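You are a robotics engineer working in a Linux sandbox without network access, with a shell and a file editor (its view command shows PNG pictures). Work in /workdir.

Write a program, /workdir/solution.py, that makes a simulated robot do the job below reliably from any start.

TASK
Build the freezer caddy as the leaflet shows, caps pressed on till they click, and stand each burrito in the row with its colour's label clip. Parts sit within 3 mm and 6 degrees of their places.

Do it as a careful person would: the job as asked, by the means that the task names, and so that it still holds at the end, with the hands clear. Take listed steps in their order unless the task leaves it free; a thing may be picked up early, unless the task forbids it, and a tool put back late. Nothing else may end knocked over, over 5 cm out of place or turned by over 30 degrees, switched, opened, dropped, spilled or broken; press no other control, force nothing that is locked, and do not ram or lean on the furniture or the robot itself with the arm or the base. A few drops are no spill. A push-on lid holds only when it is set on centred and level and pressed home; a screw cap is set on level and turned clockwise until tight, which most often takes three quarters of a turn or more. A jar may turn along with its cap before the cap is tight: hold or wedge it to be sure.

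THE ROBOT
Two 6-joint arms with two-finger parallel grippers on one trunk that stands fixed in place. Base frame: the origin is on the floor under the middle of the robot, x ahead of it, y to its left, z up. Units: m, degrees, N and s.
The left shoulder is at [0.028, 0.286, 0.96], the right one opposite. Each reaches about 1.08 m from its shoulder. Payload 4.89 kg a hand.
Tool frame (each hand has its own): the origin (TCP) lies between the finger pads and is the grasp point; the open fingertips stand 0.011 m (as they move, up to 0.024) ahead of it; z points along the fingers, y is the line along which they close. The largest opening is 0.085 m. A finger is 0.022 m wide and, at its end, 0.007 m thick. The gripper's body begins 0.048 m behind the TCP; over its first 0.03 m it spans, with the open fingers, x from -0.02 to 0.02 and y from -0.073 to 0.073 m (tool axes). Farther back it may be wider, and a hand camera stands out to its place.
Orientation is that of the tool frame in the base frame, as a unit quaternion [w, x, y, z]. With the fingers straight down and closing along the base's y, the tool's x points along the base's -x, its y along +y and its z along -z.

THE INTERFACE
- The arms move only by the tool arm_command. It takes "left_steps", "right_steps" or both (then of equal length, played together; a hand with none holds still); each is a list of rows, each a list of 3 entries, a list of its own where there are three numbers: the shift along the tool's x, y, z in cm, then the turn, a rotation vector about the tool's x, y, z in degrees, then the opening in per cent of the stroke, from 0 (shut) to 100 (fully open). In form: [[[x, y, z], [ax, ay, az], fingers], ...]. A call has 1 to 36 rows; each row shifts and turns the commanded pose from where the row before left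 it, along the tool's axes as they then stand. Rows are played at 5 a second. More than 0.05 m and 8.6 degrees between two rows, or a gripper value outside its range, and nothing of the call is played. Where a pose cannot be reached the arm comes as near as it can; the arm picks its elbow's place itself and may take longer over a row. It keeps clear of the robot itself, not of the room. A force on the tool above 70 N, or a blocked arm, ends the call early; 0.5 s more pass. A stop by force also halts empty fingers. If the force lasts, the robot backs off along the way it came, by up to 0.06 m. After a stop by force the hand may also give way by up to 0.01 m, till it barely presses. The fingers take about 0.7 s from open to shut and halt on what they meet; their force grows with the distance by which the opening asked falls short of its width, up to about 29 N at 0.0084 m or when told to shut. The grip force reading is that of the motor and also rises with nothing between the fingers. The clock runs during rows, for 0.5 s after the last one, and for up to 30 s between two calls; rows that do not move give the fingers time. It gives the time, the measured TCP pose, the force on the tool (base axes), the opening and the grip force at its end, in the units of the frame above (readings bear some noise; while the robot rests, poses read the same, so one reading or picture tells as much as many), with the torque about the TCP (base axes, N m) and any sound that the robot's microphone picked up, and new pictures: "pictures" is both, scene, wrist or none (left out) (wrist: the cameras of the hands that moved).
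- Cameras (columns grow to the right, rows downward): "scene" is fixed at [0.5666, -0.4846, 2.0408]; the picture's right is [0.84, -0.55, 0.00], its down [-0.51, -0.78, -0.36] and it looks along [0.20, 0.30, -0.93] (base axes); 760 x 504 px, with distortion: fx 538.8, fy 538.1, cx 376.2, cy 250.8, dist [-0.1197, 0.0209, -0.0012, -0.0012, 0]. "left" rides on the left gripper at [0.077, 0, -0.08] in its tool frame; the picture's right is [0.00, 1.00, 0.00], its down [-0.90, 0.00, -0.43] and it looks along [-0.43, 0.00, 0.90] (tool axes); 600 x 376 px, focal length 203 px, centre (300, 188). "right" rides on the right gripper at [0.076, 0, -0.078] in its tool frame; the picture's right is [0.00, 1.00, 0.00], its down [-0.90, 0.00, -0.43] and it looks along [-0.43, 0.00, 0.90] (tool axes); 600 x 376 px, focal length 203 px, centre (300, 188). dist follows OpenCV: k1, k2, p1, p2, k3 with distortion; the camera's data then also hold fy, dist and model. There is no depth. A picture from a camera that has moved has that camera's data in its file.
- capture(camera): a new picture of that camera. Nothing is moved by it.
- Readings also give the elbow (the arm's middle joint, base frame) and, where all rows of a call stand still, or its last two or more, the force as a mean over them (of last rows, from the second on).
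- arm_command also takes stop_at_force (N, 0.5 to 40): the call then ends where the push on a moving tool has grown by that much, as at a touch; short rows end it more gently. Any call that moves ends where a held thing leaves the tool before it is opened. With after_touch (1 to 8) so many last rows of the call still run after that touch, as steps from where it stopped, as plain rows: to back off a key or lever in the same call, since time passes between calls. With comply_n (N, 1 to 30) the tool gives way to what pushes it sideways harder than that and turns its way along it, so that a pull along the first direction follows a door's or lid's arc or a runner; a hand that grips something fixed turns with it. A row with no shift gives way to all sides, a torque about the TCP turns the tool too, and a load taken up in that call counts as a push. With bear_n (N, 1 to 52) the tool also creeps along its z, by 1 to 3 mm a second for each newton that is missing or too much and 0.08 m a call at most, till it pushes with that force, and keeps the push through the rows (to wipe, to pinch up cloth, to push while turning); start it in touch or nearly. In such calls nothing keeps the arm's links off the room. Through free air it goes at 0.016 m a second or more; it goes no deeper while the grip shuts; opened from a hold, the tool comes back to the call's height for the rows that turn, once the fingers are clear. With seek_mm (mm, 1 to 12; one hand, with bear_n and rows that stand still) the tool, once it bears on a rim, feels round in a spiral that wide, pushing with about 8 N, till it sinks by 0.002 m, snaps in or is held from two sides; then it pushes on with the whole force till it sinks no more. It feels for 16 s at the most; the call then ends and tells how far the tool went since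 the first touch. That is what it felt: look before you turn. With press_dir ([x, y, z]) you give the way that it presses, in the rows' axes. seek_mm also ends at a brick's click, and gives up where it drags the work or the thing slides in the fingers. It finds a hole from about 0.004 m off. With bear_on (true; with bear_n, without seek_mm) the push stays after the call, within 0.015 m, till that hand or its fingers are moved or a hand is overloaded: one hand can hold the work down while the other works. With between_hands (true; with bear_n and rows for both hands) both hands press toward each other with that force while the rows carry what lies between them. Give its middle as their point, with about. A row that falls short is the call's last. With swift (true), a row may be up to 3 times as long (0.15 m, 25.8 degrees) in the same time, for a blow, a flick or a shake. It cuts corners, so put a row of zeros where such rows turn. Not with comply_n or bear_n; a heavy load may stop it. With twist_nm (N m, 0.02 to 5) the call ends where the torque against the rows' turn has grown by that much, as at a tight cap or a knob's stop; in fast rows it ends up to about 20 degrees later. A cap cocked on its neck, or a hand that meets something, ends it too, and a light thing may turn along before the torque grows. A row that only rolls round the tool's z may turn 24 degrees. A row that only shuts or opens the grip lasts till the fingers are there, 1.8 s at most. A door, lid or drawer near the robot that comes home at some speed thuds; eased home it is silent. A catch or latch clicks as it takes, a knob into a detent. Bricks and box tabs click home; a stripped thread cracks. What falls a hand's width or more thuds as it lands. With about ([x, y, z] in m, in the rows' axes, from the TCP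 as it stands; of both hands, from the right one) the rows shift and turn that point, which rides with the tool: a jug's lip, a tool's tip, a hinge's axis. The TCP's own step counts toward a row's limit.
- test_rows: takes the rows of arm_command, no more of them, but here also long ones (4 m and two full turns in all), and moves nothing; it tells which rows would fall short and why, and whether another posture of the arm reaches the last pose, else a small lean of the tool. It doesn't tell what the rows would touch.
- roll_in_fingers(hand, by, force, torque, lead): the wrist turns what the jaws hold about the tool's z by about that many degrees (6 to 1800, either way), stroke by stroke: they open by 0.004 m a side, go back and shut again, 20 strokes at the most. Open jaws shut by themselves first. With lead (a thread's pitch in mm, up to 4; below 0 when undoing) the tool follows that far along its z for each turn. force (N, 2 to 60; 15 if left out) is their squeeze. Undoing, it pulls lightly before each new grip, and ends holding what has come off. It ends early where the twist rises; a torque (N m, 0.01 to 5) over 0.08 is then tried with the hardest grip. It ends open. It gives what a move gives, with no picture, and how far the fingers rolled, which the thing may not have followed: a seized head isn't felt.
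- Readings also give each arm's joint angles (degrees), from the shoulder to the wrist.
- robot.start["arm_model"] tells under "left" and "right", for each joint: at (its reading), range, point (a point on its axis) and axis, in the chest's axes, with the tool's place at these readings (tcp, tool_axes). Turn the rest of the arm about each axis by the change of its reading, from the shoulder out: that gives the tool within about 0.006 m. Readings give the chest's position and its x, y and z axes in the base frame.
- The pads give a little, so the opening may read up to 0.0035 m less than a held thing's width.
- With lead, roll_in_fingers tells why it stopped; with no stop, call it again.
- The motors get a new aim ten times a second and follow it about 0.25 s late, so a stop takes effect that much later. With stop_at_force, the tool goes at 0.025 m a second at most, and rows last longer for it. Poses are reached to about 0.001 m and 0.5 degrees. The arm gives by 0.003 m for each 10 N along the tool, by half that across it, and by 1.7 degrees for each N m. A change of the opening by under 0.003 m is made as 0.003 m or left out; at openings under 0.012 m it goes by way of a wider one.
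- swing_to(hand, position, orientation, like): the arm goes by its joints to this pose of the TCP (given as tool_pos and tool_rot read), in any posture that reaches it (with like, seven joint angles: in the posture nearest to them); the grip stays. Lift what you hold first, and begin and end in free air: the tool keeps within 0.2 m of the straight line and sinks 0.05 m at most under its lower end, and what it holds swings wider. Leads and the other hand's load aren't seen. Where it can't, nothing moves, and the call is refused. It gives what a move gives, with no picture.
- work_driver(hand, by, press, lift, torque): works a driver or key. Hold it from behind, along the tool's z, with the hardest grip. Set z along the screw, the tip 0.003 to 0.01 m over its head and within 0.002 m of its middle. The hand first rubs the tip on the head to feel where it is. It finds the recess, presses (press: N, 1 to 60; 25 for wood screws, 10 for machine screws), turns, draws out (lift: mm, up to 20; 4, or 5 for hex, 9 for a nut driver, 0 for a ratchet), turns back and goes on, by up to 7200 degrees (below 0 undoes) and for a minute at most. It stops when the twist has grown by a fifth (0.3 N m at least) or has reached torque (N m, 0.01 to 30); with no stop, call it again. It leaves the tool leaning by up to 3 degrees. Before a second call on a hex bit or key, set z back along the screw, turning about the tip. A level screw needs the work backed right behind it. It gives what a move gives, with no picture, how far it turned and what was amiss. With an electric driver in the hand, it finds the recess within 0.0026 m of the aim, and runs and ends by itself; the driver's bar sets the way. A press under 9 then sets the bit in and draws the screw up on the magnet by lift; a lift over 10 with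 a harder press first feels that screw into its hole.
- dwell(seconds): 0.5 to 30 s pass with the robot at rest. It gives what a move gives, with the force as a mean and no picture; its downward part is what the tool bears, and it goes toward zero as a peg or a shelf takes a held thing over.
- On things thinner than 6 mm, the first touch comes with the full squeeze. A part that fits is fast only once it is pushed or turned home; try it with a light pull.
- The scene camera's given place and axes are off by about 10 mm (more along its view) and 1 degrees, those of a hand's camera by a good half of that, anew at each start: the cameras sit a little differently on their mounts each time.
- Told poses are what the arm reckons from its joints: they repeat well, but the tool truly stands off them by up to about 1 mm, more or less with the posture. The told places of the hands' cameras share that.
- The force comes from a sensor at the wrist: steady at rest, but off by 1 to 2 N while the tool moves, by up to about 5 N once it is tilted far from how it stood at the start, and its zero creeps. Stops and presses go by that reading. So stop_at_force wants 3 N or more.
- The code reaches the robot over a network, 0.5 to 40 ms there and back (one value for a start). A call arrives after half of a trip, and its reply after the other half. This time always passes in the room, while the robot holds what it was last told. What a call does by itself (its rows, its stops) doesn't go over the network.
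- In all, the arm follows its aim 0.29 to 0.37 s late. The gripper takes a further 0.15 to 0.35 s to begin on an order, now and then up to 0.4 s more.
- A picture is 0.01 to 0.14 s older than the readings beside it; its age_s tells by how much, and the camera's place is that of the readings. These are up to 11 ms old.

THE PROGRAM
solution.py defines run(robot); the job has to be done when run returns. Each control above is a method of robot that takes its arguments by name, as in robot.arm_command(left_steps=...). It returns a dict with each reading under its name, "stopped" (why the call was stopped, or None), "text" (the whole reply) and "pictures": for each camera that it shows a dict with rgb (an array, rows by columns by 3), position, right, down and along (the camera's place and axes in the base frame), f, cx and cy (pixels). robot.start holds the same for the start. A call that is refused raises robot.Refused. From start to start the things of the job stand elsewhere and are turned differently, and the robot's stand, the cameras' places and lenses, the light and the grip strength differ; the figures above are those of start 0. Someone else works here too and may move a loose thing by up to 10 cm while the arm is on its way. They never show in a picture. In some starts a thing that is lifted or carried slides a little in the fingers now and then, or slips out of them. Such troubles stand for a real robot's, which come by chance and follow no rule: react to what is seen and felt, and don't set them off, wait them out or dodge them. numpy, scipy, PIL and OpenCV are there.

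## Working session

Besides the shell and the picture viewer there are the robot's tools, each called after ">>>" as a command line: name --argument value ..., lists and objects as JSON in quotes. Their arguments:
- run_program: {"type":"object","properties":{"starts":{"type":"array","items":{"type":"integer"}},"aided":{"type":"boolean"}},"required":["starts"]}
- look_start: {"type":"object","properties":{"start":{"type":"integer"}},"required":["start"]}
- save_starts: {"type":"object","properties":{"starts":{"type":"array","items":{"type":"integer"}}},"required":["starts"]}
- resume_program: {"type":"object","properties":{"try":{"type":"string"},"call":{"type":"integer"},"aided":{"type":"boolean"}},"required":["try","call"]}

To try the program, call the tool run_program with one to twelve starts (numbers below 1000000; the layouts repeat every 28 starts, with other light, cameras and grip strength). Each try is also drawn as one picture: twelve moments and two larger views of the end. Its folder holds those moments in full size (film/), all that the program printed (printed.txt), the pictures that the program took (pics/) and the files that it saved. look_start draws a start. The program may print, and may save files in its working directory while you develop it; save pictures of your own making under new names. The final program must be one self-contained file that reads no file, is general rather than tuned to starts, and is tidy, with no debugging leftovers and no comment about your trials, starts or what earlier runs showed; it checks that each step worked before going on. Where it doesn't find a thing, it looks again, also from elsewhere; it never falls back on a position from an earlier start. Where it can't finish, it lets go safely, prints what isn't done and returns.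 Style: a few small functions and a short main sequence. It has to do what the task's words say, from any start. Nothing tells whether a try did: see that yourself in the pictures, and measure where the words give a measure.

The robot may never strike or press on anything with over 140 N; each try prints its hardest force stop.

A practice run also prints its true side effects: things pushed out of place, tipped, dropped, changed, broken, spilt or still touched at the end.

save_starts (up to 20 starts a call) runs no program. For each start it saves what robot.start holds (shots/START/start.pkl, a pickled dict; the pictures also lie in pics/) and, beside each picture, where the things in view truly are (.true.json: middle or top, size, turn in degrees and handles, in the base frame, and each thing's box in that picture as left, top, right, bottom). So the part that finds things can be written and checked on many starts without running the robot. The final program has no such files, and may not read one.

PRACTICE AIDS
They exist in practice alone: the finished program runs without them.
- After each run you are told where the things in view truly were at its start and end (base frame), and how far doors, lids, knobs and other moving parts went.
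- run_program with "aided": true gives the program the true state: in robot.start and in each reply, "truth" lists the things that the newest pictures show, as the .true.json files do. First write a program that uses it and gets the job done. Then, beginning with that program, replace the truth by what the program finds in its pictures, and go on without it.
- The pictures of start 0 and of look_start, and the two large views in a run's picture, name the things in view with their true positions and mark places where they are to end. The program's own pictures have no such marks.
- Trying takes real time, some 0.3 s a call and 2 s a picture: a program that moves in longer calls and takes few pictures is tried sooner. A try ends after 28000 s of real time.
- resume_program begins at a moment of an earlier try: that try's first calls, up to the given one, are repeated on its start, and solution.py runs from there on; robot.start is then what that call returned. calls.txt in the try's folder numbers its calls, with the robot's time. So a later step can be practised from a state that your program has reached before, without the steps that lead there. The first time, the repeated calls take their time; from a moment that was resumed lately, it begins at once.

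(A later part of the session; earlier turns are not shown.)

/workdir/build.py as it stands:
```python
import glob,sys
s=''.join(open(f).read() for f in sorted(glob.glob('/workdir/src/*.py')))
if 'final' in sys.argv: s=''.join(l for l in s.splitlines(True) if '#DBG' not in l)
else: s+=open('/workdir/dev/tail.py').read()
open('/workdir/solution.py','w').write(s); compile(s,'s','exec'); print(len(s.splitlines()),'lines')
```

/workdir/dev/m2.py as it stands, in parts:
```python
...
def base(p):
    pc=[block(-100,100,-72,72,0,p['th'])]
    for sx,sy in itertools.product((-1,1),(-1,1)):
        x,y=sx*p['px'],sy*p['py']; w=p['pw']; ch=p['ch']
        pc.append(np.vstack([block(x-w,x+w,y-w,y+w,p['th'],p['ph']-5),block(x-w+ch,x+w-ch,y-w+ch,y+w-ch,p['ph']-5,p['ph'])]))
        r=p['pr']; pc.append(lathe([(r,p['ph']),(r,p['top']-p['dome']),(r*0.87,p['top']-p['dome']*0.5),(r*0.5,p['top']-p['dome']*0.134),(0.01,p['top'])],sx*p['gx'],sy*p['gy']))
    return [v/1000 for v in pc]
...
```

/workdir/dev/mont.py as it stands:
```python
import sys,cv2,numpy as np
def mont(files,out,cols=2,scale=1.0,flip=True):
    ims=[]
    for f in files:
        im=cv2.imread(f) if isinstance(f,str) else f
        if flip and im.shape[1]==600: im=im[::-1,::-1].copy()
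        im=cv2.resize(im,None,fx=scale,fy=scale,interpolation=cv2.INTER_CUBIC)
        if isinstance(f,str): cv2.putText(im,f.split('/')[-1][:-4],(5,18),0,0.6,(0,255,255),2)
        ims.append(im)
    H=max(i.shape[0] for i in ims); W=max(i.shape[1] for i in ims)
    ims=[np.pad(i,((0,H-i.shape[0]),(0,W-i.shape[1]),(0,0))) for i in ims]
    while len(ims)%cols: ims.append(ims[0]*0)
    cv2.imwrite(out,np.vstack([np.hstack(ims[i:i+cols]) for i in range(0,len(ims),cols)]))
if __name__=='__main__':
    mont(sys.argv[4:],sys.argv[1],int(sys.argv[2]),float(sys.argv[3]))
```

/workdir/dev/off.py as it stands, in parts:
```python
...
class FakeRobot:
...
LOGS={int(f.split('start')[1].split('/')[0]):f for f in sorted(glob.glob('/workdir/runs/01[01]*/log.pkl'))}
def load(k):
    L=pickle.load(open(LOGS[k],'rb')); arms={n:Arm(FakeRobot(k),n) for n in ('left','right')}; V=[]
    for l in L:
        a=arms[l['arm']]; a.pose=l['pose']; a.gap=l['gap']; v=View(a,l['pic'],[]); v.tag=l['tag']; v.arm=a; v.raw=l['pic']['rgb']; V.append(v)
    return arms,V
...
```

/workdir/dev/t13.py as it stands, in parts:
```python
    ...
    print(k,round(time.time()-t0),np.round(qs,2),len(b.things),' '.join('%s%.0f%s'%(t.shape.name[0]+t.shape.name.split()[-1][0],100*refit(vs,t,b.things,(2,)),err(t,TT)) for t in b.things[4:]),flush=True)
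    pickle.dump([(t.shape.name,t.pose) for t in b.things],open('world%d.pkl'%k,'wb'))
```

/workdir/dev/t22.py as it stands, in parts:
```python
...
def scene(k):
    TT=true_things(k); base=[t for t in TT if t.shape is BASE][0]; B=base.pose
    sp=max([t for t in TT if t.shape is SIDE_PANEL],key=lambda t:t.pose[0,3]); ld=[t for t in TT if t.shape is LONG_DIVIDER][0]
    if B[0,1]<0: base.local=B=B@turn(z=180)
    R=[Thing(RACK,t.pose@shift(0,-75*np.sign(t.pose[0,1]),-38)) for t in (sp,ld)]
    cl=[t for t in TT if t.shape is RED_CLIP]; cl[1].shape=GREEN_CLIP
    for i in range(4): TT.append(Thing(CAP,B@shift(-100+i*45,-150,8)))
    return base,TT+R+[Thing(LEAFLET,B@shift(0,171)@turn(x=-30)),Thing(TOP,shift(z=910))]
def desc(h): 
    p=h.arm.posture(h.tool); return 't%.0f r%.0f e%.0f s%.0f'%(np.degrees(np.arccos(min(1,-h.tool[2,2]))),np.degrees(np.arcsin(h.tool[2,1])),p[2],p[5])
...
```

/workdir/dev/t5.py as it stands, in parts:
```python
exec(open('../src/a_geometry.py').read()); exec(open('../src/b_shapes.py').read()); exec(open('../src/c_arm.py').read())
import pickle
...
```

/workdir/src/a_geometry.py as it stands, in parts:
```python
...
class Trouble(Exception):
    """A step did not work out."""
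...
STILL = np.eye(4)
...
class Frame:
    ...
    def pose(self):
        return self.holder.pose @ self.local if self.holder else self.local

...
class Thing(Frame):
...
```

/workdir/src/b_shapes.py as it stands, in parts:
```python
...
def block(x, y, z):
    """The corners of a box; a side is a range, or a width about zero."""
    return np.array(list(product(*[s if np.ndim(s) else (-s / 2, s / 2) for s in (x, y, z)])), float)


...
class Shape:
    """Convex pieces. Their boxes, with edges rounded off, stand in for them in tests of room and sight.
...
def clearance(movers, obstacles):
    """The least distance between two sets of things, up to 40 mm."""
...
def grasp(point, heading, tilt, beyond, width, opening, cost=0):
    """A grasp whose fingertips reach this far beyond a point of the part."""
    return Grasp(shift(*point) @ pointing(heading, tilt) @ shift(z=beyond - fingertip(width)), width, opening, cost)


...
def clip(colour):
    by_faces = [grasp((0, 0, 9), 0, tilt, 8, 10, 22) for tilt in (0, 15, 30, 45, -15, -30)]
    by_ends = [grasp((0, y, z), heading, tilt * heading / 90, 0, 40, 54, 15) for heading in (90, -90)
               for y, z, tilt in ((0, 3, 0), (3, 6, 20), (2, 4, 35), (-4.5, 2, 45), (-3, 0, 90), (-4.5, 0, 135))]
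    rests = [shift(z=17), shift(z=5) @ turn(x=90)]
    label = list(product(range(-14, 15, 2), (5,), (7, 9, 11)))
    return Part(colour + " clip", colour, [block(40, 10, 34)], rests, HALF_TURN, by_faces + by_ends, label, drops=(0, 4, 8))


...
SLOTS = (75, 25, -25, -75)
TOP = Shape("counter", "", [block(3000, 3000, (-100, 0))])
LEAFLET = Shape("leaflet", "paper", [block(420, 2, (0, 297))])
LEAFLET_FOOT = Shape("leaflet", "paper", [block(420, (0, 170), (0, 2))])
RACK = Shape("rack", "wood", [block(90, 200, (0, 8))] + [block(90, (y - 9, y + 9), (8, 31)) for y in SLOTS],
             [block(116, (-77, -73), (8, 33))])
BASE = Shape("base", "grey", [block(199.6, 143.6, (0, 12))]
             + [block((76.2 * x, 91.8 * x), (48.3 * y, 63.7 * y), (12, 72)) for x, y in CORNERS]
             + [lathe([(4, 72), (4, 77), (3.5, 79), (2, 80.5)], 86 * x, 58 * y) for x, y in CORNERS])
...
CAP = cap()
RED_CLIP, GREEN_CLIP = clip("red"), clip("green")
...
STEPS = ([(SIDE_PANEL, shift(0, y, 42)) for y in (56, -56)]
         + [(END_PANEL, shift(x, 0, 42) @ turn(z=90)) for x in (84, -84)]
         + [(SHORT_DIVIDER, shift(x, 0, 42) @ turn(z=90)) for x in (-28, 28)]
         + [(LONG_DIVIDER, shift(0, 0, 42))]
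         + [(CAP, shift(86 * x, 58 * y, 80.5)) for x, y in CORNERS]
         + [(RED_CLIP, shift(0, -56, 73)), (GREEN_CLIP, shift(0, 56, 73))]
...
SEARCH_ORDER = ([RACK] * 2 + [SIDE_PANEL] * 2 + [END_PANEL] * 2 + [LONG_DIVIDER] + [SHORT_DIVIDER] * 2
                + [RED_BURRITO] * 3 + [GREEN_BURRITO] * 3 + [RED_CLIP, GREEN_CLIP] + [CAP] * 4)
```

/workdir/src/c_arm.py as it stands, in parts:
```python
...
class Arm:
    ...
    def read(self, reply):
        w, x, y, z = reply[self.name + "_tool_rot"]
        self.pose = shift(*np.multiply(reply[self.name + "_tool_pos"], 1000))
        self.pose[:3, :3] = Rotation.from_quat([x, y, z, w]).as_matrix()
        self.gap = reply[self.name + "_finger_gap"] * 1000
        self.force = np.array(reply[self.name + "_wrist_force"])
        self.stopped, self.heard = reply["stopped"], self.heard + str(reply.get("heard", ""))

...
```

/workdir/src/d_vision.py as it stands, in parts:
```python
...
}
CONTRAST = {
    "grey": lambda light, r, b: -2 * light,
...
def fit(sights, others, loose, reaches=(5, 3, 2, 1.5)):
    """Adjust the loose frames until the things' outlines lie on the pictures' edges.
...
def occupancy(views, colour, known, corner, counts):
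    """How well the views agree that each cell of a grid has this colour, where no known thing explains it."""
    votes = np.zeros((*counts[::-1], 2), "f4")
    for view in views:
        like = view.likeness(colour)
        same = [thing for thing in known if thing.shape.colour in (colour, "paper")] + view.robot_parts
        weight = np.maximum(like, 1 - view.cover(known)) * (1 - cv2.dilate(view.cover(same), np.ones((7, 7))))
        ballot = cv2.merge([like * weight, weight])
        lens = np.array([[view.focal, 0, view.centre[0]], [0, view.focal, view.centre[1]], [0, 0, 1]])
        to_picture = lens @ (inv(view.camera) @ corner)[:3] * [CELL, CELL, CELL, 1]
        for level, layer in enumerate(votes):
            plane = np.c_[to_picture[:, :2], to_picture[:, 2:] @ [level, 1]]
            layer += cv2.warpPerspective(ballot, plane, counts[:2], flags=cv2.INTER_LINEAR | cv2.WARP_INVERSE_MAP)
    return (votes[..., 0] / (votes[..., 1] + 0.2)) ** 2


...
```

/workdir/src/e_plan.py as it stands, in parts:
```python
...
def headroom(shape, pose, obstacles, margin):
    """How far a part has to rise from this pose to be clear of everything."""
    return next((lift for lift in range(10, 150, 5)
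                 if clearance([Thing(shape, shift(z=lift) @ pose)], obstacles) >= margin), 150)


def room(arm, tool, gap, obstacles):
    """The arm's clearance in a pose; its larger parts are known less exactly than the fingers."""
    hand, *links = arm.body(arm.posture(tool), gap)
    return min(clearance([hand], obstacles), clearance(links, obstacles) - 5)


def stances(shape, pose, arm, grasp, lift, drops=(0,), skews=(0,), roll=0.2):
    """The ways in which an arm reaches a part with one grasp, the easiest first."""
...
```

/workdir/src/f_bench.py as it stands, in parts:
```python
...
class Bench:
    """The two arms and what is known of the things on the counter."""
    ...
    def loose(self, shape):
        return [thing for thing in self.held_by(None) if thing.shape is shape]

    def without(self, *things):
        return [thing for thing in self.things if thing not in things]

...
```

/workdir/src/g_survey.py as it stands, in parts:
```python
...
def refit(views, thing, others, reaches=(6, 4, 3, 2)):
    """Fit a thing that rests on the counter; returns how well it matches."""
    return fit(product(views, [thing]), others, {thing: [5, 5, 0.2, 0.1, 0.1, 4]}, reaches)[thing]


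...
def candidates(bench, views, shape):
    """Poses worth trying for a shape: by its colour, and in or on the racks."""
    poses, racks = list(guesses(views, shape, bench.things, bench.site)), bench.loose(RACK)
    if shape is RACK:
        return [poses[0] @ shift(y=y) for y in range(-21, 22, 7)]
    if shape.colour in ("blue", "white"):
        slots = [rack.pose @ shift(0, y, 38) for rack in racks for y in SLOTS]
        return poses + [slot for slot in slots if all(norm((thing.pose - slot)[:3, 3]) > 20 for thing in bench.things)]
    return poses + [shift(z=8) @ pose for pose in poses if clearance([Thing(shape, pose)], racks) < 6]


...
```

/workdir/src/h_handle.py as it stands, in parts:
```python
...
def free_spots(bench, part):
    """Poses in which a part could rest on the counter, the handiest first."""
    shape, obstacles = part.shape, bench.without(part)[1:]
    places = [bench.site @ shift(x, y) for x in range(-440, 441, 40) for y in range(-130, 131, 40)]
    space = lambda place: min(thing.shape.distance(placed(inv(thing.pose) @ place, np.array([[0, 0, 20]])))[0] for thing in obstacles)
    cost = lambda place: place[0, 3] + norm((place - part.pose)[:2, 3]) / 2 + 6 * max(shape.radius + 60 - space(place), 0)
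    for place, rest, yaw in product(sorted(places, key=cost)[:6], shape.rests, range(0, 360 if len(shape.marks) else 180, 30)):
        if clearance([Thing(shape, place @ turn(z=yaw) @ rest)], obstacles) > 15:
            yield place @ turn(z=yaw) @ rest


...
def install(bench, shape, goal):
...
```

View /workdir/v/a.png

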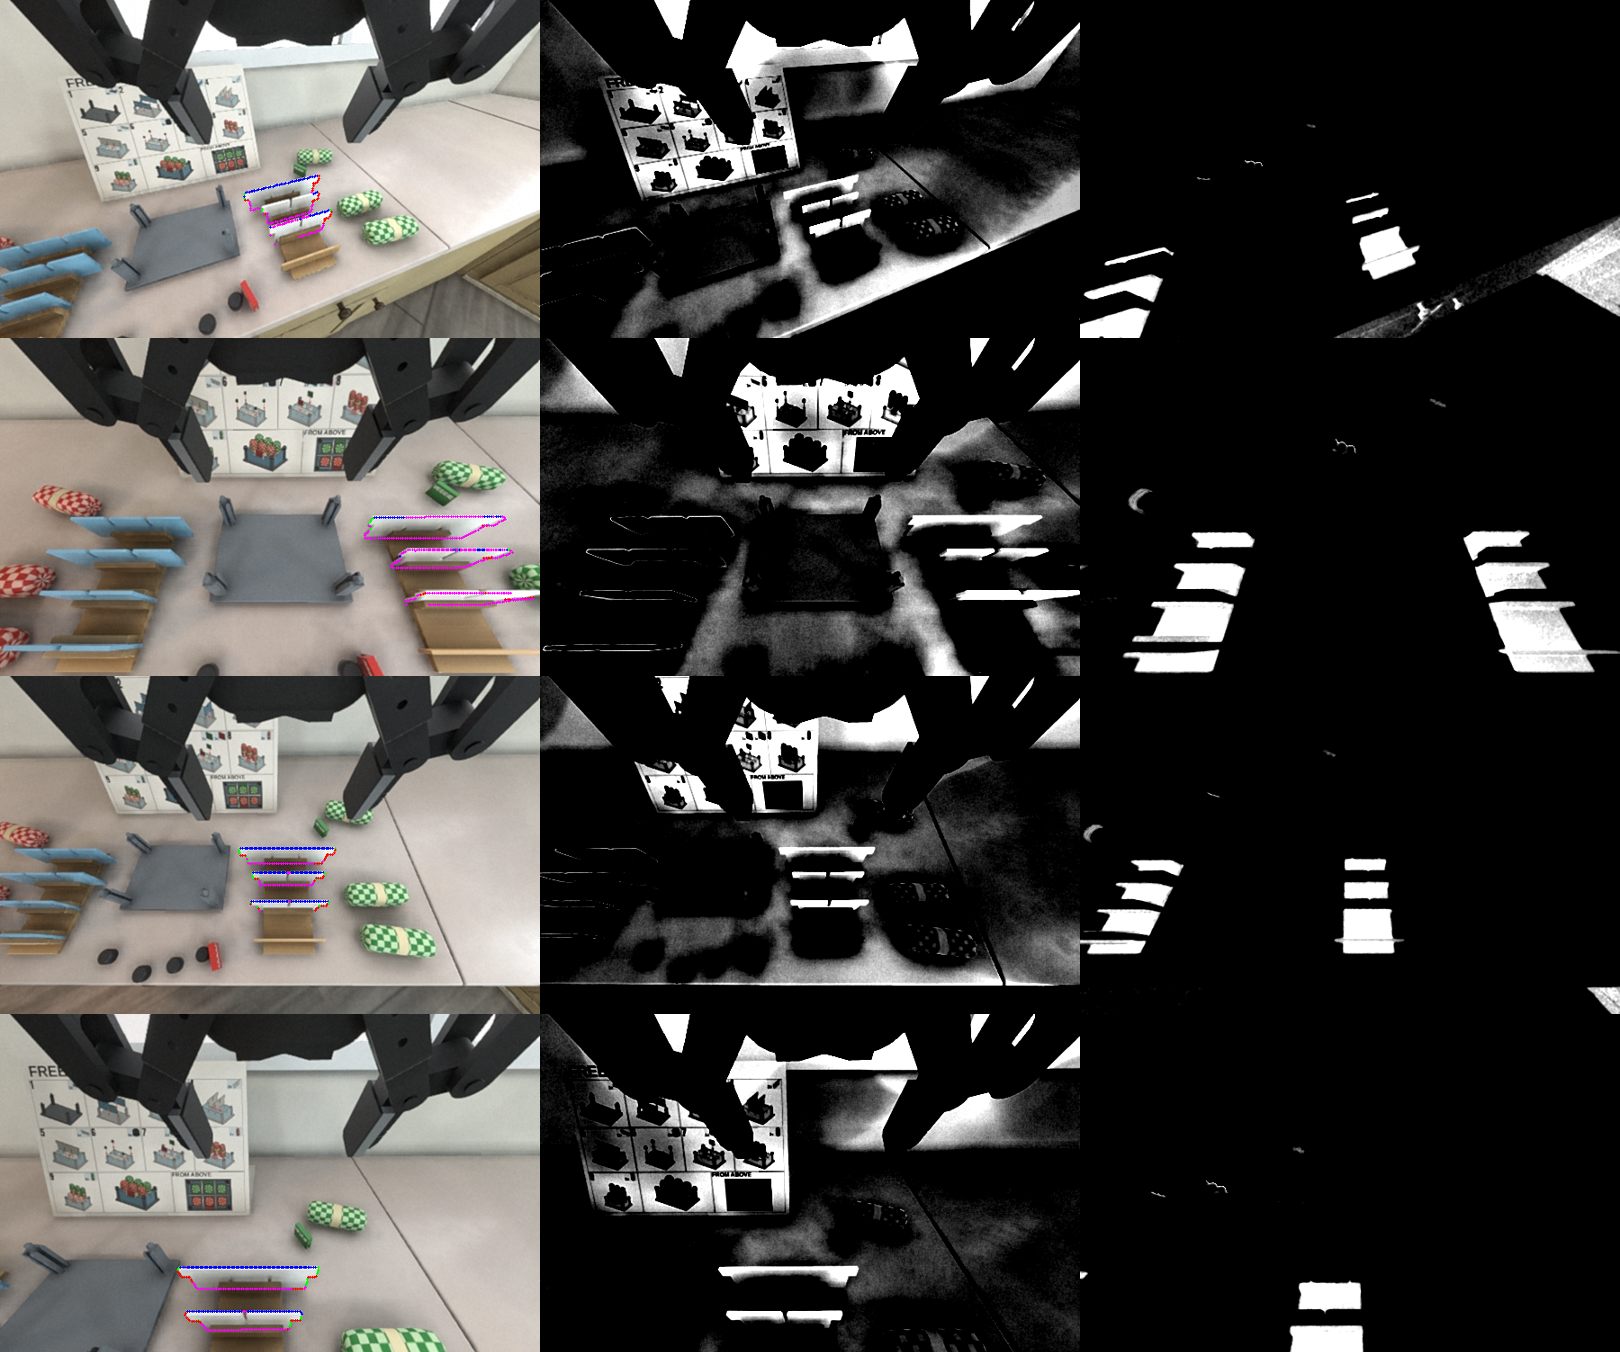

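```bash
cd /workdir; cat > dev/ed.py <<'E'
def sub(p,*pairs):
    p='/workdir/'+(p if '/' in p else 'src/'+p); s=open(p).read()
    for a,b in pairs:
        assert s.count(a)==1,(p,s.count(a),a); s=s.replace(a,b)
    open(p,'w').write(s)
E
cd dev; python - <<'E'
from ed import *
sub('b_shapes.py',('BASE = Shape(','RACK_LOAD = Shape("whatever stands in a rack", "wood", [block(184, (y - 3, y + 3), (8, 68)) for y in SLOTS])\nBASE = Shape('))
sub('g_survey.py',('''    return fit(product(views, [thing]), others, {thing''','''    others = others + [Thing(RACK_LOAD, STILL, thing)] * (thing.shape is RACK)
    return fit(product(views, [thing]), others, {thing'''),("range(-21, 22, 7)","range(-24, 41, 8)"))
E
(OMP_NUM_THREADS=1 python t13.py 0 3 9 11 14 15 > o1.txt 2>&1 &  OMP_NUM_THREADS=1 python t13.py 18 19 22 23 26 > o2.txt 2>&1; wait); cat o1.txt o2.txt | sed 's/ rb.* rc/ rc/'
```

```text
0 19 [0.55 0.75 0.7 ] 25 rr80 rr79 sp85 sp78 ep77 ep70 ld82 sd82 sd82 rc87 gc77 cc96 cc93 cc100 cc95
3 18 [0.26 0.73 0.64] 25 rr77 rr60 sp84 sp77 ep81 ep76 ld79 sd63 sd52 rc82 gc74(-0 1 -0|-4) cc98 cc89 cc90 cc51
9 20 [0.58 0.74 0.76] 25 rr76 rr79 sp89 sp92 ep91 ep89 ld78 sd77 sd77 rc82(1 1 1|3) gc73 cc95 cc96 cc98 cc68
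11 19 [0.36 0.69 0.8 ] 25 rr79 rr85 sp91 sp88 ep94 ep88 ld85 sd85 sd78 rc87 gc88(-0 1 1|-3) cc98 cc99 cc99 cc100
14 20 [0.58 0.79 0.65] 25 rr76 rr78 sp88 sp78 ep89 ep85 ld80 sd83 sd79 rc75 gc71 cc96 cc97 cc97 cc97
15 20 [0.59 0.7  0.76] 25 rr73 rr78 sp87 sp82 ep78 ep76 ld73 sd70 sd67 rc91 top+15 gc57 cc93 cc89 cc91 cc93
18 22 [0.27 0.76 0.69] 25 rr80 rr75 sp90 sp86 ep82 ep79 ld80 sd82 sd77 rc93 gc91 top-63 cc99 cc96 cc98 cc97
19 20 [0.64 0.81 0.68] 25 rr77 rr81 sp82 sp77 ep84 ep74 ld86 sd82 sd83 rc94 gc85 cc92 cc100 cc96 cc97
22 19 [0.59 0.73 0.67] 25 rr78 rr82 sp88 sp82 ep87 ep86 ld86 sd85 sd82 rc75(1 -1 -3|10) top-139 gc69 cc99 cc100 cc100 cc81
23 21 [0.44 0.72 0.7 ] 25 rr73 rr80 sp85 sp82 ep81 ep82 ld89 sd85 sd83 rc88 top+2 gc71 cc92 cc92 cc83 cc80
26 20 [0.55 0.74 0.64] 25 rr82 rr71 sp82 sp66 ep66(-4 1 -0|0) ep57 ld85 sd86 sd82 rc88(3 -0 1|-3) gc79 cc97 cc97 cc90 cc63
```

```bash
cd /workdir/dev; cat > t30.py <<'E'
import off
from t22 import *
class R: n=0;t=0;truth=[]
off._R=R; off.describe=lambda b,t:'(%.0f %.0f %s)'%(*(inv(b.site)@t.pose)[:2,3],'lying' if t.pose[2,2]<.5 else '')
off.describe_hold=lambda h:'[%s c%.0f %s o%d]'%(h.arm.name[0].upper(),h.cost,desc(h),h.grasp.opening)
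out=[]
def pr(*a):
    s=' '.join(map(str,a))
    if s.startswith(('MOVE','TROUBLE')) or sum(int(x.split()[0]) for x in s.split(' c')[1:] if x.split()[0].isdigit())>75: out.append(s)
off.print=pr
def take(b,h,p): pass
def put_down(b,l,p): p.local=l.pose
def insert(b,h,p,g): p.local,p.holder=g,b.base; return True
def recover(b,s): raise Trouble('stop')
off.take,off.put_down,off.insert,off.recover=take,put_down,insert,recover
SH={s.name:s for s in [BASE,RACK,TOP,*SEARCH_ORDER]}
for k in map(int,sys.argv[1:]):
    b=Bench(FakeRobot(k)); t0=time.time(); out.clear()
    if k in LOGS:
        W=pickle.load(open('world%d.pkl'%k,'rb')); b.things=[Thing(SH.get(n) or (LEAFLET,LEAFLET_FOOT)[i-2],P) for i,(n,P) in enumerate(W)]; b.base=b.things[1]
    else:
        b.base,T=scene(k); b.things=T[::-1]
    b.site=b.base.pose
    for s,g in STEPS:
        try: off.install(b,s,g)
        except Trouble: p=b.loose(s)[0]; insert(b,None,p,g)
    print(k,round(time.time()-t0),'\n    '.join(out),flush=True)
E
(OMP_NUM_THREADS=1 python t30.py 0 3 9 11 14 15 1 10 > o1.txt 2>&1 &  OMP_NUM_THREADS=1 python t30.py 18 19 22 23 26 17 20 > o2.txt 2>&1; wait); cat o1.txt o2.txt
```

```text
0 44 MOVE green burrito (420 144 lying) to (440 -130 lying) [R c65 t30 r30 e23 s-84 o52] [R c8 t0 r-0 e58 s31 o52]
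3 54 MOVE green burrito (385 159 lying) to (400 -130 lying) [R c89 t33 r-15 e21 s77 o72] [R c17 t30 r-0 e108 s25 o52]
9 88 TROUBLE the cap is out of reach @0
    green burrito (388 134 lying) [R c56 t47 r-15 e31 s133 o52] [R c38 t45 r-0 e72 s35 o52]
11 31 green burrito (393 184 lying) [R c59 t47 r15 e21 s-33 o52] [R c47 t45 r-0 e64 s-128 o52]
14 43 red clip (232 -143 ) [R c43 t45 r0 e105 s-19 o54] [R c41 t45 r0 e81 s-9 o54]
    MOVE green burrito (370 134 lying) to (400 -130 lying) [R c108 t33 r15 e20 s-48 o82] [R c17 t30 r0 e101 s21 o52]
15 48 TROUBLE the red clip is out of reach @0
1 38 MOVE green clip (381 108 ) to (80 -130 ) [R c11 t30 r0 e40 s28 o22] [R c14 t30 r0 e74 s-95 o22]
10 35 MOVE green clip (148 76 ) to (-0 -130 ) [R c14 t30 r0 e32 s-96 o22] [R c13 t30 r0 e68 s77 o22]
18 36 MOVE long divider (224 20 ) to (-440 110 ) [L c64 t45 r0 e22 s142 o27] [L c36 t45 r-0 e42 s-57 o21]
    MOVE green clip (280 -187 lying) to (80 -130 lying) [R c21 t0 r0 e76 s120 o54] [R c15 t0 r0 e67 s8 o54]
    green clip (80 -130 lying) [L c51 t45 r-0 e62 s-128 o54] [L c48 t45 r0 e54 s37 o54]
19 39 long divider (225 30 ) [L c43 t45 r-0 e31 s130 o21] [L c51 t45 r-0 e77 s112 o21]
    green burrito (413 83 lying) [R c57 t47 r-15 e30 s118 o52] [R c38 t45 r-0 e59 s25 o52]
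22 120 long divider (225 30 ) [L c41 t35 r0 e25 s131 o21] [L c37 t35 r0 e77 s116 o21]
    TROUBLE the cap is out of reach @0
    TROUBLE the red clip is out of reach @0
    MOVE green burrito (403 168 lying) to (400 -130 lying) [R c82 t45 r-0 e16 s-28 o72] [R c25 t45 r0 e111 s26 o52]
23 49 long divider (226 30 ) [L c41 t35 r-0 e25 s131 o21] [L c36 t35 r0 e78 s116 o21]
    TROUBLE the red clip is out of reach @0
    MOVE green clip (329 112 ) to (80 -130 ) [R c11 t30 r0 e37 s33 o22] [R c15 t30 r-0 e64 s-101 o22]
26 111 TROUBLE the cap is out of reach @0
    green clip (159 -136 ) [R c36 t45 r-0 e116 s2 o54] [R c47 t45 r-0 e68 s-7 o54]
17 41 green clip (232 -175 lying) [L c55 t45 r-0 e69 s-140 o54] [L c48 t45 r0 e80 s31 o54]
    green burrito (370 77 lying) [R c53 t47 r15 e30 s-63 o52] [R c38 t45 r0 e75 s24 o52]
20 37 MOVE green clip (270 135 ) to (80 -130 ) [R c17 t30 r0 e22 s-24 o22] [R c15 t30 r0 e51 s-110 o22]
    green burrito (389 71 lying) [R c59 t47 r-15 e24 s87 o52] [R c37 t45 r0 e67 s20 o52]
```

```bash
cd /workdir/dev; cat > t31.py <<'E'
from t22 import *
SH={s.name:s for s in [BASE,RACK,TOP,*SEARCH_ORDER]}
def bench(k):
    b=Bench(FakeRobot(k)); W=pickle.load(open('world%d.pkl'%k,'rb')); b.things=[Thing(SH.get(n) or (LEAFLET,LEAFLET_FOOT)[i-2],P) for i,(n,P) in enumerate(W)]; b.base=b.things[1]; b.site=b.base.pose
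    for s,g in STEPS[:7]: p=b.loose(s)[0]; p.local,p.holder=g,b.base
    return b
def why(b,part):
    ob=b.without(part); s=part.shape; lf=headroom(s,part.pose,ob,5)
    print(' ',s.name,(inv(b.site)@part.pose)[:3,3].round(),[round(norm((part.pose-a.foot)[:2,3])) for a in b.arms],'lift',lf,[(t.shape.name,round(clearance([part],[t]))) for t in ob[1:] if clearance([part],[t])<35])
    for a in b.arms:
        o=[]
        for i,g in enumerate(s.grasps):
            H=stances(s,part.pose,a,g,lf)
            if H:
                r=[(min(room(a,h.tool,h.grasp.opening,[t]),room(a,h.tool,h.grasp.width,[t])),t.shape.name) for h in H[:40] for t in [min(ob,key=lambda t:room(a,h.tool,h.grasp.opening,[t]))]]; j=int(np.argmax([x[0] for x in r])); o.append('g%d %s %.0f %s'%(i,desc(H[j]),*r[j]))
        print('    ',a.name,' | '.join(o))
if __name__=='__main__':
  for k in (9,22,26):
    b=bench(k); print(k); why(b,max(b.loose(CAP),key=lambda t:t.pose[0,3]))
  for k in (15,22,23):
    b=bench(k); print(k)
    for c in b.loose(CAP): b.things.remove(c)
    why(b,b.loose(RED_CLIP)[0])
E
OMP_NUM_THREADS=1 python t31.py
```

```text
9
  cap [-87.  59.  10.] [899, 936] lift 85 [('base', -10), ('side panel', -4), ('end panel', -5)]
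     left g1 t10 r-0 e34 s32 -8 side panel | g2 t20 r0 e34 s-79 -4 base | g3 t30 r0 e42 s-82 -3 base | g4 t40 r0 e47 s-84 -3 base | g5 t50 r0 e52 s-86 -8 counter | g6 t15 r-0 e38 s118 -6 base | g7 t30 r-0 e42 s98 -3 base
     right g2 t20 r-0 e38 s40 -9 end panel | g3 t30 r0 e31 s-55 -9 long divider | g4 t40 r0 e39 s-54 -11 rack | g5 t50 r0 e57 s-33 -18 end panel | g6 t15 r0 e32 s-156 -9 side panel | g7 t30 r0 e56 s-156 -9 side panel
22
  cap [-89.  59.   8.] [826, 965] lift 90 [('base', -12), ('side panel', -2), ('end panel', -3)]
     left g0 t0 r-0 e47 s-91 -11 base | g1 t10 r-0 e44 s-110 -6 base | g2 t20 r-0 e51 s-98 -5 base | g3 t30 r-0 e37 s-118 -3 base | g4 t40 r-0 e52 s-107 -3 base | g5 t50 r-0 e69 s-92 -9 counter | g6 t15 r0 e43 s69 -6 base | g7 t30 r0 e37 s62 -3 base
     right g3 t30 r0 e39 s-25 -9 end panel | g4 t40 r0 e39 s-39 -16 long divider | g5 t50 r-0 e28 s-54 -17 rack | g7 t30 r-0 e39 s155 -9 end panel
26
  cap [88. 59.  9.] [895, 909] lift 85 [('base', -11), ('side panel', -4), ('end panel', -4)]
     left g1 t10 r-0 e39 s13 -9 side panel | g2 t20 r0 e43 s-67 -7 side panel | g3 t30 r-0 e43 s62 -9 end panel | g4 t40 r0 e59 s-69 -14 short divider | g5 t50 r0 e49 s-92 -17 side panel | g6 t15 r0 e39 s-135 -8 side panel | g7 t30 r0 e61 s-151 -7 end panel
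     right g1 t10 r-0 e34 s-11 -9 side panel | g2 t20 r-0 e37 s68 -8 end panel | g3 t30 r-0 e32 s87 -7 base | g4 t40 r-0 e37 s90 -8 rack | g5 t50 r-0 e59 s70 -13 rack | g6 t15 r0 e42 s-144 -9 end panel | g7 t30 r0 e32 s-93 -7 base
15
  red clip [  77. -111.    7.] [867, 727] lift 10 [('base', 21), ('side panel', 35)]
     left g10 t0 r-0 e30 s46 7 counter | g11 t45 r-0 e67 s46 0 counter | g16 t0 r0 e30 s-134 7 counter | g17 t45 r0 e67 s-134 1 counter
     right g10 t0 r-0 e74 s2 7 counter | g11 t45 r-0 e111 s2 0 counter
22
  red clip [163.  79.   5.] [1011, 937] lift 10 [('rack', 11)]
     left 
     right g8 t55 r-0 e73 s-157 -18 rack | g9 t45 r-0 e68 s-153 1 rack | g14 t55 r0 e73 s23 -31 counter | g15 t45 r0 e68 s27 -15 rack
23
  red clip [ 103. -156.    7.] [820, 710] lift 10 []
     left g10 t0 r0 e49 s32 7 counter | g11 t45 r0 e85 s31 1 counter | g16 t0 r-0 e49 s-148 7 counter | g17 t45 r-0 e85 s-149 1 counter
     right g10 t0 r0 e78 s-14 7 counter | g11 t45 r0 e111 s-14 1 counter | g16 t0 r-0 e78 s166 7 counter | g17 t45 r-0 e111 s166 1 counter
```

```bash
cd /workdir/dev; python - <<'E'
from ed import *
sub('d_vision.py',('''if thing.shape.colour in (colour, "paper")] +''','''if thing.shape.colour in (colour, "paper", ALIKE.get(colour))] +'''),
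('CONTRAST = {','ALIKE = {"black": "grey"}\nCONTRAST = {'))
sub('g_survey.py',("[5, 5, 0.2, 0.1, 0.1, 4]","[5, 5, 0, 0, 0, 4]"))
sub('b_shapes.py',("(-4.5, 2, 45), (-3, 0, 90), (-4.5, 0, 135))","(-5.5, 2, 45), (-5, 1, 55), (-2, 0, 90), (-5.5, 0, 135))"))
sub('h_handle.py',("for y in range(-130, 131, 40)]","for y in range(-120, 121, 40)]"))
E
(OMP_NUM_THREADS=1 python t13.py 0 3 9 11 14 15 > o1.txt 2>&1 &  OMP_NUM_THREADS=1 python t13.py 18 19 22 23 26 > o2.txt 2>&1; wait); cat o1.txt o2.txt | sed 's/ rb.* rc/ rc/'; (OMP_NUM_THREADS=1 python t30.py 9 15 26 > o1.txt 2>&1 &  OMP_NUM_THREADS=1 python t30.py 22 23 > o2.txt 2>&1; wait); cat o1.txt o2.txt; cd ..; python build.py
```

```text
0 21 [0.53 0.74 0.71] 25 rr78 rr76 sp85 sp77 ep79 ep69 ld81 sd84 sd82 rc86 gc75 cc93 cc90 cc94 cc100
3 19 [0.25 0.73 0.64] 25 rr78 rr60(-0 3 0|-0) sp85 sp77 ep82 ep79 ld78 sd64 sd52 rc84 gc75(-0 0 0|-4) cc99 cc88 cc92 cc56
9 18 [0.57 0.74 0.76] 25 rr74 rr77 sp92 sp88 ep92 ep88 ld78 sd76 sd77 rc79(1 1 0|3) gc74 cc95 cc96 cc98 cc100
11 18 [0.35 0.69 0.8 ] 25 rr77 rr84 sp90 sp89 ep93 ep87 ld84 sd84 sd78 rc91 gc86(-0 1 0|-4) cc99 cc99 cc99 cc100
14 18 [0.52 0.79 0.64] 25 rr77 rr77 sp87 sp73 ep84 ep80 ld79 sd79 sd73 rc71 gc70 cc98 cc99 cc99 cc97
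15 19 [0.59 0.71 0.76] 25 rr70 rr78 sp85 sp80 ep79 ep77 ld73 sd70 sd69 rc91 top+15 gc57 cc93 cc89 cc92 cc93
18 19 [0.28 0.76 0.68] 25 rr81 rr73 sp88 sp85 ep82 ep78 ld80 sd82 sd77 rc93 gc93 top-63 cc98 cc95 cc97 cc96
19 19 [0.64 0.81 0.68] 25 rr74 rr80 sp80 sp74 ep84 ep76 ld86 sd82 sd83 rc95 gc80 cc92 cc96 cc98 cc94
22 19 [0.61 0.73 0.67] 25 rr77 rr82 sp87 sp77 ep88 ep86 ld86 sd85 sd82 rc79 top-149 gc73 cc100 cc98 cc100 cc100
23 19 [0.44 0.72 0.71] 25 rr65 rr77 sp86 sp77 ep81 ep81 ld89 sd86 sd83 rc84 top+2 gc67 cc81 cc92 cc80 cc82
26 19 [0.54 0.74 0.64] 25 rr80 rr71 sp81 sp66 ep66(-3 1 0|0) ep58 ld85 sd86 sd82 rc87 gc81 cc97 cc97 cc91 cc100
9 33 green burrito (388 134 lying) [R c58 t47 r-15 e31 s132 o52] [R c38 t45 r0 e72 s35 o52]
15 40 MOVE red clip (77 -111 lying) to (80 -120 lying) [L c17 t0 r-0 e30 s46 o54] [L c22 t0 r-0 e32 s-131 o54]
    red clip (80 -120 lying) [L c43 t35 r-0 e61 s-128 o54] [L c55 t55 r0 e77 s39 o54]
26 41 green clip (159 -136 ) [R c33 t45 r0 e116 s2 o54] [R c47 t45 r0 e68 s-7 o54]
22 42 long divider (225 30 ) [L c41 t35 r0 e25 s131 o21] [L c37 t35 r0 e78 s116 o21]
    red clip (162 76 lying) [R c55 t35 r-0 e62 s-162 o54] [R c53 t55 r0 e95 s-4 o54]
    MOVE green burrito (402 168 lying) to (400 -120 lying) [R c72 t47 r15 e28 s-44 o62] [R c26 t45 r0 e110 s25 o52]
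23 39 long divider (227 30 ) [L c40 t35 r0 e25 s131 o21] [L c37 t35 r0 e78 s116 o21]
    MOVE red clip (103 -156 lying) to (80 -120 lying) [L c17 t0 r-0 e49 s32 o54] [L c25 t0 r-0 e49 s-135 o54]
    red clip (80 -120 lying) [L c45 t35 r-0 e74 s-132 o54] [L c55 t55 r0 e87 s34 o54]
    MOVE green clip (328 112 ) to (80 -120 ) [R c11 t30 r0 e37 s33 o22] [R c13 t30 r0 e79 s-67 o22]
1090 lines
```

>>> run_program --starts '[0,5,14,22,23,11]' --aided true

```text
start 0: the program ran to its end; ended at 908 s after 347 calls; force stops 0; side effects: none; picture: runs/014_start0/film.png
truly, at the start (base frame, m): caddy base middle [0.81, -0.026, 0.951], turned -72.0 degrees; side panel middle [0.723, 0.182, 0.948], turned -72.0 degrees; end panel middle [0.627, 0.152, 0.948], turned -72.0 degrees; short divider middle [0.82, -0.267, 0.948], turned -66.0 degrees; side panel middle [0.77, 0.198, 0.948], turned -72.0 degrees; end panel middle [0.675, 0.167, 0.948], turned -72.0 degrees; short divider middle [0.865, -0.246, 0.948], turned -66.0 degrees; long divider middle [0.911, -0.225, 0.948], turned -66.0 degrees; label clip middle [0.723, -0.158, 0.927], turned 28.0 degrees; frozen burrito middle [0.58, 0.289, 0.931], turned 14.0 degrees; frozen burrito middle [0.646, 0.336, 0.931], turned 19.0 degrees; frozen burrito middle [0.74, 0.394, 0.931], turned 41.0 degrees; label clip middle [0.723, -0.326, 0.927], turned -66.0 degrees; frozen burrito middle [0.82, -0.444, 0.931], turned 19.0 degrees; frozen burrito middle [0.887, -0.416, 0.931], turned -161.0 degrees; frozen burrito middle [1.077, -0.383, 0.931], turned 177.0 degrees
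truly, at the end (base frame, m): caddy base middle [0.811, -0.026, 0.951], turned -72.0 degrees; side panel middle [0.864, -0.008, 0.952], turned -72.0 degrees; end panel middle [0.837, -0.106, 0.952], turned -162.0 degrees; short divider middle [0.802, 0.0, 0.952], turned 18.0 degrees; side panel middle [0.757, -0.044, 0.952], turned -72.0 degrees; end panel middle [0.784, 0.054, 0.952], turned 18.0 degrees; short divider middle [0.82, -0.053, 0.952], turned 18.0 degrees; long divider middle [0.811, -0.027, 0.952], turned 108.0 degrees; label clip middle [0.723, -0.158, 0.927], turned 28.0 degrees; frozen burrito middle [0.58, 0.289, 0.931], turned 14.0 degrees; frozen burrito middle [0.646, 0.336, 0.931], turned 19.0 degrees; frozen burrito middle [0.74, 0.394, 0.931], turned 41.0 degrees; label clip middle [0.723, -0.326, 0.927], turned -66.0 degrees; frozen burrito middle [0.82, -0.444, 0.931], turned 19.0 degrees; frozen burrito middle [0.887, -0.416, 0.931], turned -161.0 degrees; frozen burrito middle [1.077, -0.383, 0.931], turned 177.0 degrees
                                                                                                                                                                                                                                                                                                                                                                                                                                                                                                                                                                                                                                                                                                                                                                                                                                                                                                                                                                                                  .
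.                                                                                                                                                                                                                                                                                                                                                                                                                                                                                                                                                                                                                                                                                                                                                                                                                                                                                                                                                                                                                                                                                                                                                                                                                                                                                                                                                                                                                                                                                                                                                            .
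END calls 347 time 908.0 cpu 161

start 5: the program ran to its end; ended at 939 s after 318 calls; force stops 0; side effects: none; picture: runs/014_start5/film.png
truly, at the start (base frame, m): caddy base middle [0.81, -0.026, 0.951], turned -72.0 degrees; side panel middle [0.723, 0.182, 0.948], turned -72.0 degrees; end panel middle [0.627, 0.152, 0.948], turned -72.0 degrees; short divider middle [0.813, -0.261, 0.948], turned -72.0 degrees; side panel middle [0.77, 0.198, 0.948], turned -72.0 degrees; end panel middle [0.675, 0.167, 0.948], turned -72.0 degrees; short divider middle [0.86, -0.246, 0.948], turned -72.0 degrees; long divider middle [0.908, -0.231, 0.948], turned -72.0 degrees; label clip middle [0.721, -0.305, 0.927], turned 128.0 degrees; frozen burrito middle [0.573, 0.313, 0.931], turned 14.0 degrees; frozen burrito middle [0.646, 0.336, 0.931], turned 19.0 degrees; frozen burrito middle [0.829, 0.293, 0.931], turned 58.0 degrees; label clip middle [0.883, -0.516, 0.927], turned 168.0 degrees; frozen burrito middle [0.815, -0.439, 0.931], turned 13.0 degrees; frozen burrito middle [0.887, -0.416, 0.931], turned -161.0 degrees; frozen burrito middle [0.973, -0.374, 0.931], turned 165.0 degrees
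truly, at the end (base frame, m): caddy base middle [0.811, -0.025, 0.951], turned -72.0 degrees; side panel middle [0.865, -0.008, 0.952], turned -72.0 degrees; end panel middle [0.837, -0.105, 0.952], turned -162.0 degrees; short divider middle [0.803, 0.001, 0.952], turned 18.0 degrees; side panel middle [0.757, -0.042, 0.952], turned -72.0 degrees; end panel middle [0.786, 0.055, 0.952], turned 18.0 degrees; short divider middle [0.82, -0.052, 0.952], turned 18.0 degrees; long divider middle [0.811, -0.025, 0.952], turned 108.0 degrees; label clip middle [0.721, -0.305, 0.927], turned 128.0 degrees; frozen burrito middle [0.573, 0.313, 0.931], turned 14.0 degrees; frozen burrito middle [0.646, 0.336, 0.931], turned 19.0 degrees; frozen burrito middle [0.829, 0.293, 0.931], turned 58.0 degrees; label clip middle [0.883, -0.516, 0.927], turned 168.0 degrees; frozen burrito middle [0.815, -0.439, 0.931], turned 13.0 degrees; frozen burrito middle [0.887, -0.416, 0.931], turned -161.0 degrees; frozen burrito middle [0.973, -0.374, 0.931], turned 165.0 degrees
                                                                                                                                                                                                                                                                                                                                                                                                                                                                                                                                                                                                                                                                                                                                                                                                                                                                                                                                                                                                  .
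.                                                                                                                                                                                                                                                                                                                                                                                                                                                                                                                                                                                                                                                                                                                                                                                                                                                                                                                                                                                                                                                                                                                                                                                                                                                                                                                                                                                                                                                                                                                                                            .
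END calls 318 time 939.3 cpu 491

start 14: the program ran to its end; ended at 1326 s after 505 calls; force stops 0; side effects: none; picture: runs/014_start14/film.png
truly, at the start (base frame, m): caddy base middle [0.81, 0.116, 0.951], turned -72.0 degrees; side panel middle [0.723, 0.324, 0.948], turned -72.0 degrees; end panel middle [0.627, 0.293, 0.948], turned -72.0 degrees; short divider middle [0.813, -0.12, 0.948], turned -72.0 degrees; side panel middle [0.77, 0.339, 0.948], turned -72.0 degrees; end panel middle [0.675, 0.308, 0.948], turned -72.0 degrees; short divider middle [0.86, -0.105, 0.948], turned -72.0 degrees; long divider middle [0.908, -0.089, 0.948], turned -72.0 degrees; label clip middle [0.745, -0.149, 0.935], turned -99.0 degrees; frozen burrito middle [0.578, 0.445, 0.931], turned 14.0 degrees; frozen burrito middle [0.773, 0.521, 0.931], turned 45.0 degrees; frozen burrito middle [0.676, 0.492, 0.931], turned 32.0 degrees; label clip middle [0.694, -0.054, 0.927], turned 160.0 degrees; frozen burrito middle [0.83, -0.311, 0.931], turned 21.0 degrees; frozen burrito middle [0.887, -0.275, 0.931], turned -161.0 degrees; frozen burrito middle [1.053, -0.196, 0.931], turned -159.0 degrees
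truly, at the end (base frame, m): caddy base middle [0.81, 0.116, 0.951], turned -72.0 degrees; side panel middle [0.864, 0.133, 0.952], turned -72.0 degrees; end panel middle [0.784, 0.196, 0.952], turned 18.0 degrees; short divider middle [0.802, 0.142, 0.952], turned 18.0 degrees; side panel middle [0.757, 0.098, 0.952], turned -72.0 degrees; end panel middle [0.837, 0.035, 0.952], turned 18.0 degrees; short divider middle [0.819, 0.088, 0.952], turned -162.0 degrees; long divider middle [0.811, 0.115, 0.952], turned -72.0 degrees; label clip middle [0.757, 0.098, 0.983], turned -72.0 degrees; frozen burrito middle [0.806, 0.055, 0.977], turned 16.0 degrees; frozen burrito middle [0.768, 0.16, 0.977], turned -27.0 degrees; frozen burrito middle [0.785, 0.105, 0.977], turned -27.0 degrees; label clip middle [0.864, 0.132, 0.983], turned 108.0 degrees; frozen burrito middle [0.823, 0.178, 0.977], turned 33.0 degrees; frozen burrito middle [0.837, 0.125, 0.977], turned 50.0 degrees; frozen burrito middle [0.852, 0.071, 0.977], turned -28.0 degrees
                                                                                                                                                                                                                                                                                                                                                                                                                                                                                                                                                                                                                                                                                                                                                                                                                                                                                                                                                                                                 .
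.                                                                                                                                                                                                                                                                                                                                                                                                                                                                                                                                                                                                                                                                                                                                                                                                                                                                                                                                                                                                                                                                                                                                                                                                                                                                                                                                                                                                                                                                                                                                                            .
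END calls 505 time 1325.7 cpu 202

start 22: the program ran to its end; ended at 307 s after 121 calls; force stops 0; side effects: caddy end0 is still touched; picture: runs/014_start22/film.png
truly, at the start (base frame, m): caddy base middle [0.81, 0.045, 0.951], turned -72.0 degrees; side panel middle [0.723, 0.253, 0.948], turned -72.0 degrees; end panel middle [0.627, 0.222, 0.948], turned -72.0 degrees; short divider middle [0.813, -0.191, 0.948], turned -72.0 degrees; side panel middle [0.77, 0.268, 0.948], turned -72.0 degrees; end panel middle [0.675, 0.238, 0.948], turned -72.0 degrees; short divider middle [0.86, -0.175, 0.948], turned -72.0 degrees; long divider middle [0.908, -0.16, 0.948], turned -72.0 degrees; label clip middle [0.932, -0.087, 0.915], turned -59.0 degrees; frozen burrito middle [0.574, 0.384, 0.931], turned 14.0 degrees; frozen burrito middle [0.646, 0.407, 0.931], turned 19.0 degrees; frozen burrito middle [0.808, 0.474, 0.931], turned 14.0 degrees; label clip middle [0.75, -0.234, 0.935], turned 99.0 degrees; frozen burrito middle [0.815, -0.368, 0.931], turned 13.0 degrees; frozen burrito middle [0.887, -0.345, 0.931], turned -161.0 degrees; frozen burrito middle [1.093, -0.286, 0.931], turned -143.0 degrees
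truly, at the end (base frame, m): caddy base middle [0.811, 0.045, 0.951], turned -72.0 degrees; side panel middle [0.865, 0.063, 0.952], turned -72.0 degrees; end panel middle [0.837, -0.034, 1.036], turned -161.0 degrees; short divider middle [0.813, -0.191, 0.948], turned -72.0 degrees; side panel middle [0.758, 0.028, 0.952], turned -72.0 degrees; end panel middle [0.674, 0.238, 0.948], turned -72.0 degrees; short divider middle [0.86, -0.175, 0.948], turned -72.0 degrees; long divider middle [0.908, -0.16, 0.948], turned -72.0 degrees; label clip middle [0.932, -0.087, 0.915], turned -59.0 degrees; frozen burrito middle [0.574, 0.384, 0.931], turned 14.0 degrees; frozen burrito middle [0.646, 0.407, 0.931], turned 19.0 degrees; frozen burrito middle [0.808, 0.474, 0.931], turned 14.0 degrees; label clip middle [0.75, -0.234, 0.935], turned 99.0 degrees; frozen burrito middle [0.815, -0.368, 0.931], turned 13.0 degrees; frozen burrito middle [0.887, -0.345, 0.931], turned -161.0 degrees; frozen burrito middle [1.093, -0.286, 0.931], turned -143.0 degrees
                                                                                                                                                                                                                                                                                                                                                                                                                                                                                                                                                                                                                                                                                                                                                                                                                                                                                                                                                                                                   .
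.                                                                                                                                                                                                                                                                                                                                                                                                                                                                                                                                                                                                                                                                                                                                                                                                                                                                                                                                                                                                                                                                                                                                                                                                                                                                                                                                                                                                                                                                                                                                                            .
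END calls 121 time 307.5 cpu 30

start 23: the program ran to its end; ended at 423 s after 169 calls; force stops 0; side effects: caddy cross0 is still touched; picture: runs/014_start23/film.png
truly, at the start (base frame, m): caddy base middle [0.81, 0.045, 0.951], turned -72.0 degrees; side panel middle [0.723, 0.253, 0.948], turned -72.0 degrees; end panel middle [0.627, 0.223, 0.948], turned -72.0 degrees; short divider middle [0.813, -0.191, 0.948], turned -72.0 degrees; side panel middle [0.77, 0.268, 0.948], turned -72.0 degrees; end panel middle [0.675, 0.238, 0.948], turned -72.0 degrees; short divider middle [0.86, -0.175, 0.948], turned -72.0 degrees; long divider middle [0.908, -0.16, 0.948], turned -72.0 degrees; label clip middle [0.693, -0.1, 0.915], turned -87.0 degrees; frozen burrito middle [0.575, 0.373, 0.931], turned 11.0 degrees; frozen burrito middle [0.646, 0.407, 0.931], turned 19.0 degrees; frozen burrito middle [0.771, 0.416, 0.931], turned 53.0 degrees; label clip middle [1.018, -0.232, 0.927], turned 37.0 degrees; frozen burrito middle [0.825, -0.393, 0.931], turned 4.0 degrees; frozen burrito middle [0.887, -0.345, 0.931], turned -161.0 degrees; frozen burrito middle [0.96, -0.322, 0.931], turned -158.0 degrees
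truly, at the end (base frame, m): caddy base middle [0.811, 0.046, 0.951], turned -73.0 degrees; side panel middle [0.866, 0.062, 0.952], turned -73.0 degrees; end panel middle [0.787, 0.125, 0.952], turned 17.0 degrees; short divider middle [0.805, 0.072, 1.022], turned 17.0 degrees; side panel middle [0.758, 0.029, 0.952], turned -73.0 degrees; end panel middle [0.837, -0.034, 0.952], turned 17.0 degrees; short divider middle [0.86, -0.175, 0.948], turned -72.0 degrees; long divider middle [0.908, -0.16, 0.948], turned -72.0 degrees; label clip middle [0.693, -0.1, 0.915], turned -87.0 degrees; frozen burrito middle [0.575, 0.373, 0.931], turned 11.0 degrees; frozen burrito middle [0.646, 0.407, 0.931], turned 19.0 degrees; frozen burrito middle [0.771, 0.416, 0.931], turned 53.0 degrees; label clip middle [1.018, -0.232, 0.927], turned 37.0 degrees; frozen burrito middle [0.825, -0.393, 0.931], turned 4.0 degrees; frozen burrito middle [0.887, -0.345, 0.931], turned -161.0 degrees; frozen burrito middle [0.96, -0.322, 0.931], turned -158.0 degrees
                                                                                                                                                                                                                                                                                                                                                                                                                                                                                                                                                                                                                                                                                                                                                                                                                                                                                                                                                                                                   .
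.                                                                                                                                                                                                                                                                                                                                                                                                                                                                                                                                                                                                                                                                                                                                                                                                                                                                                                                                                                                                                                                                                                                                                                                                                                                                                                                                                                                                                                                                                                                                                            .
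END calls 169 time 422.9 cpu 33

start 11: the simulator could not run this start; take another
```

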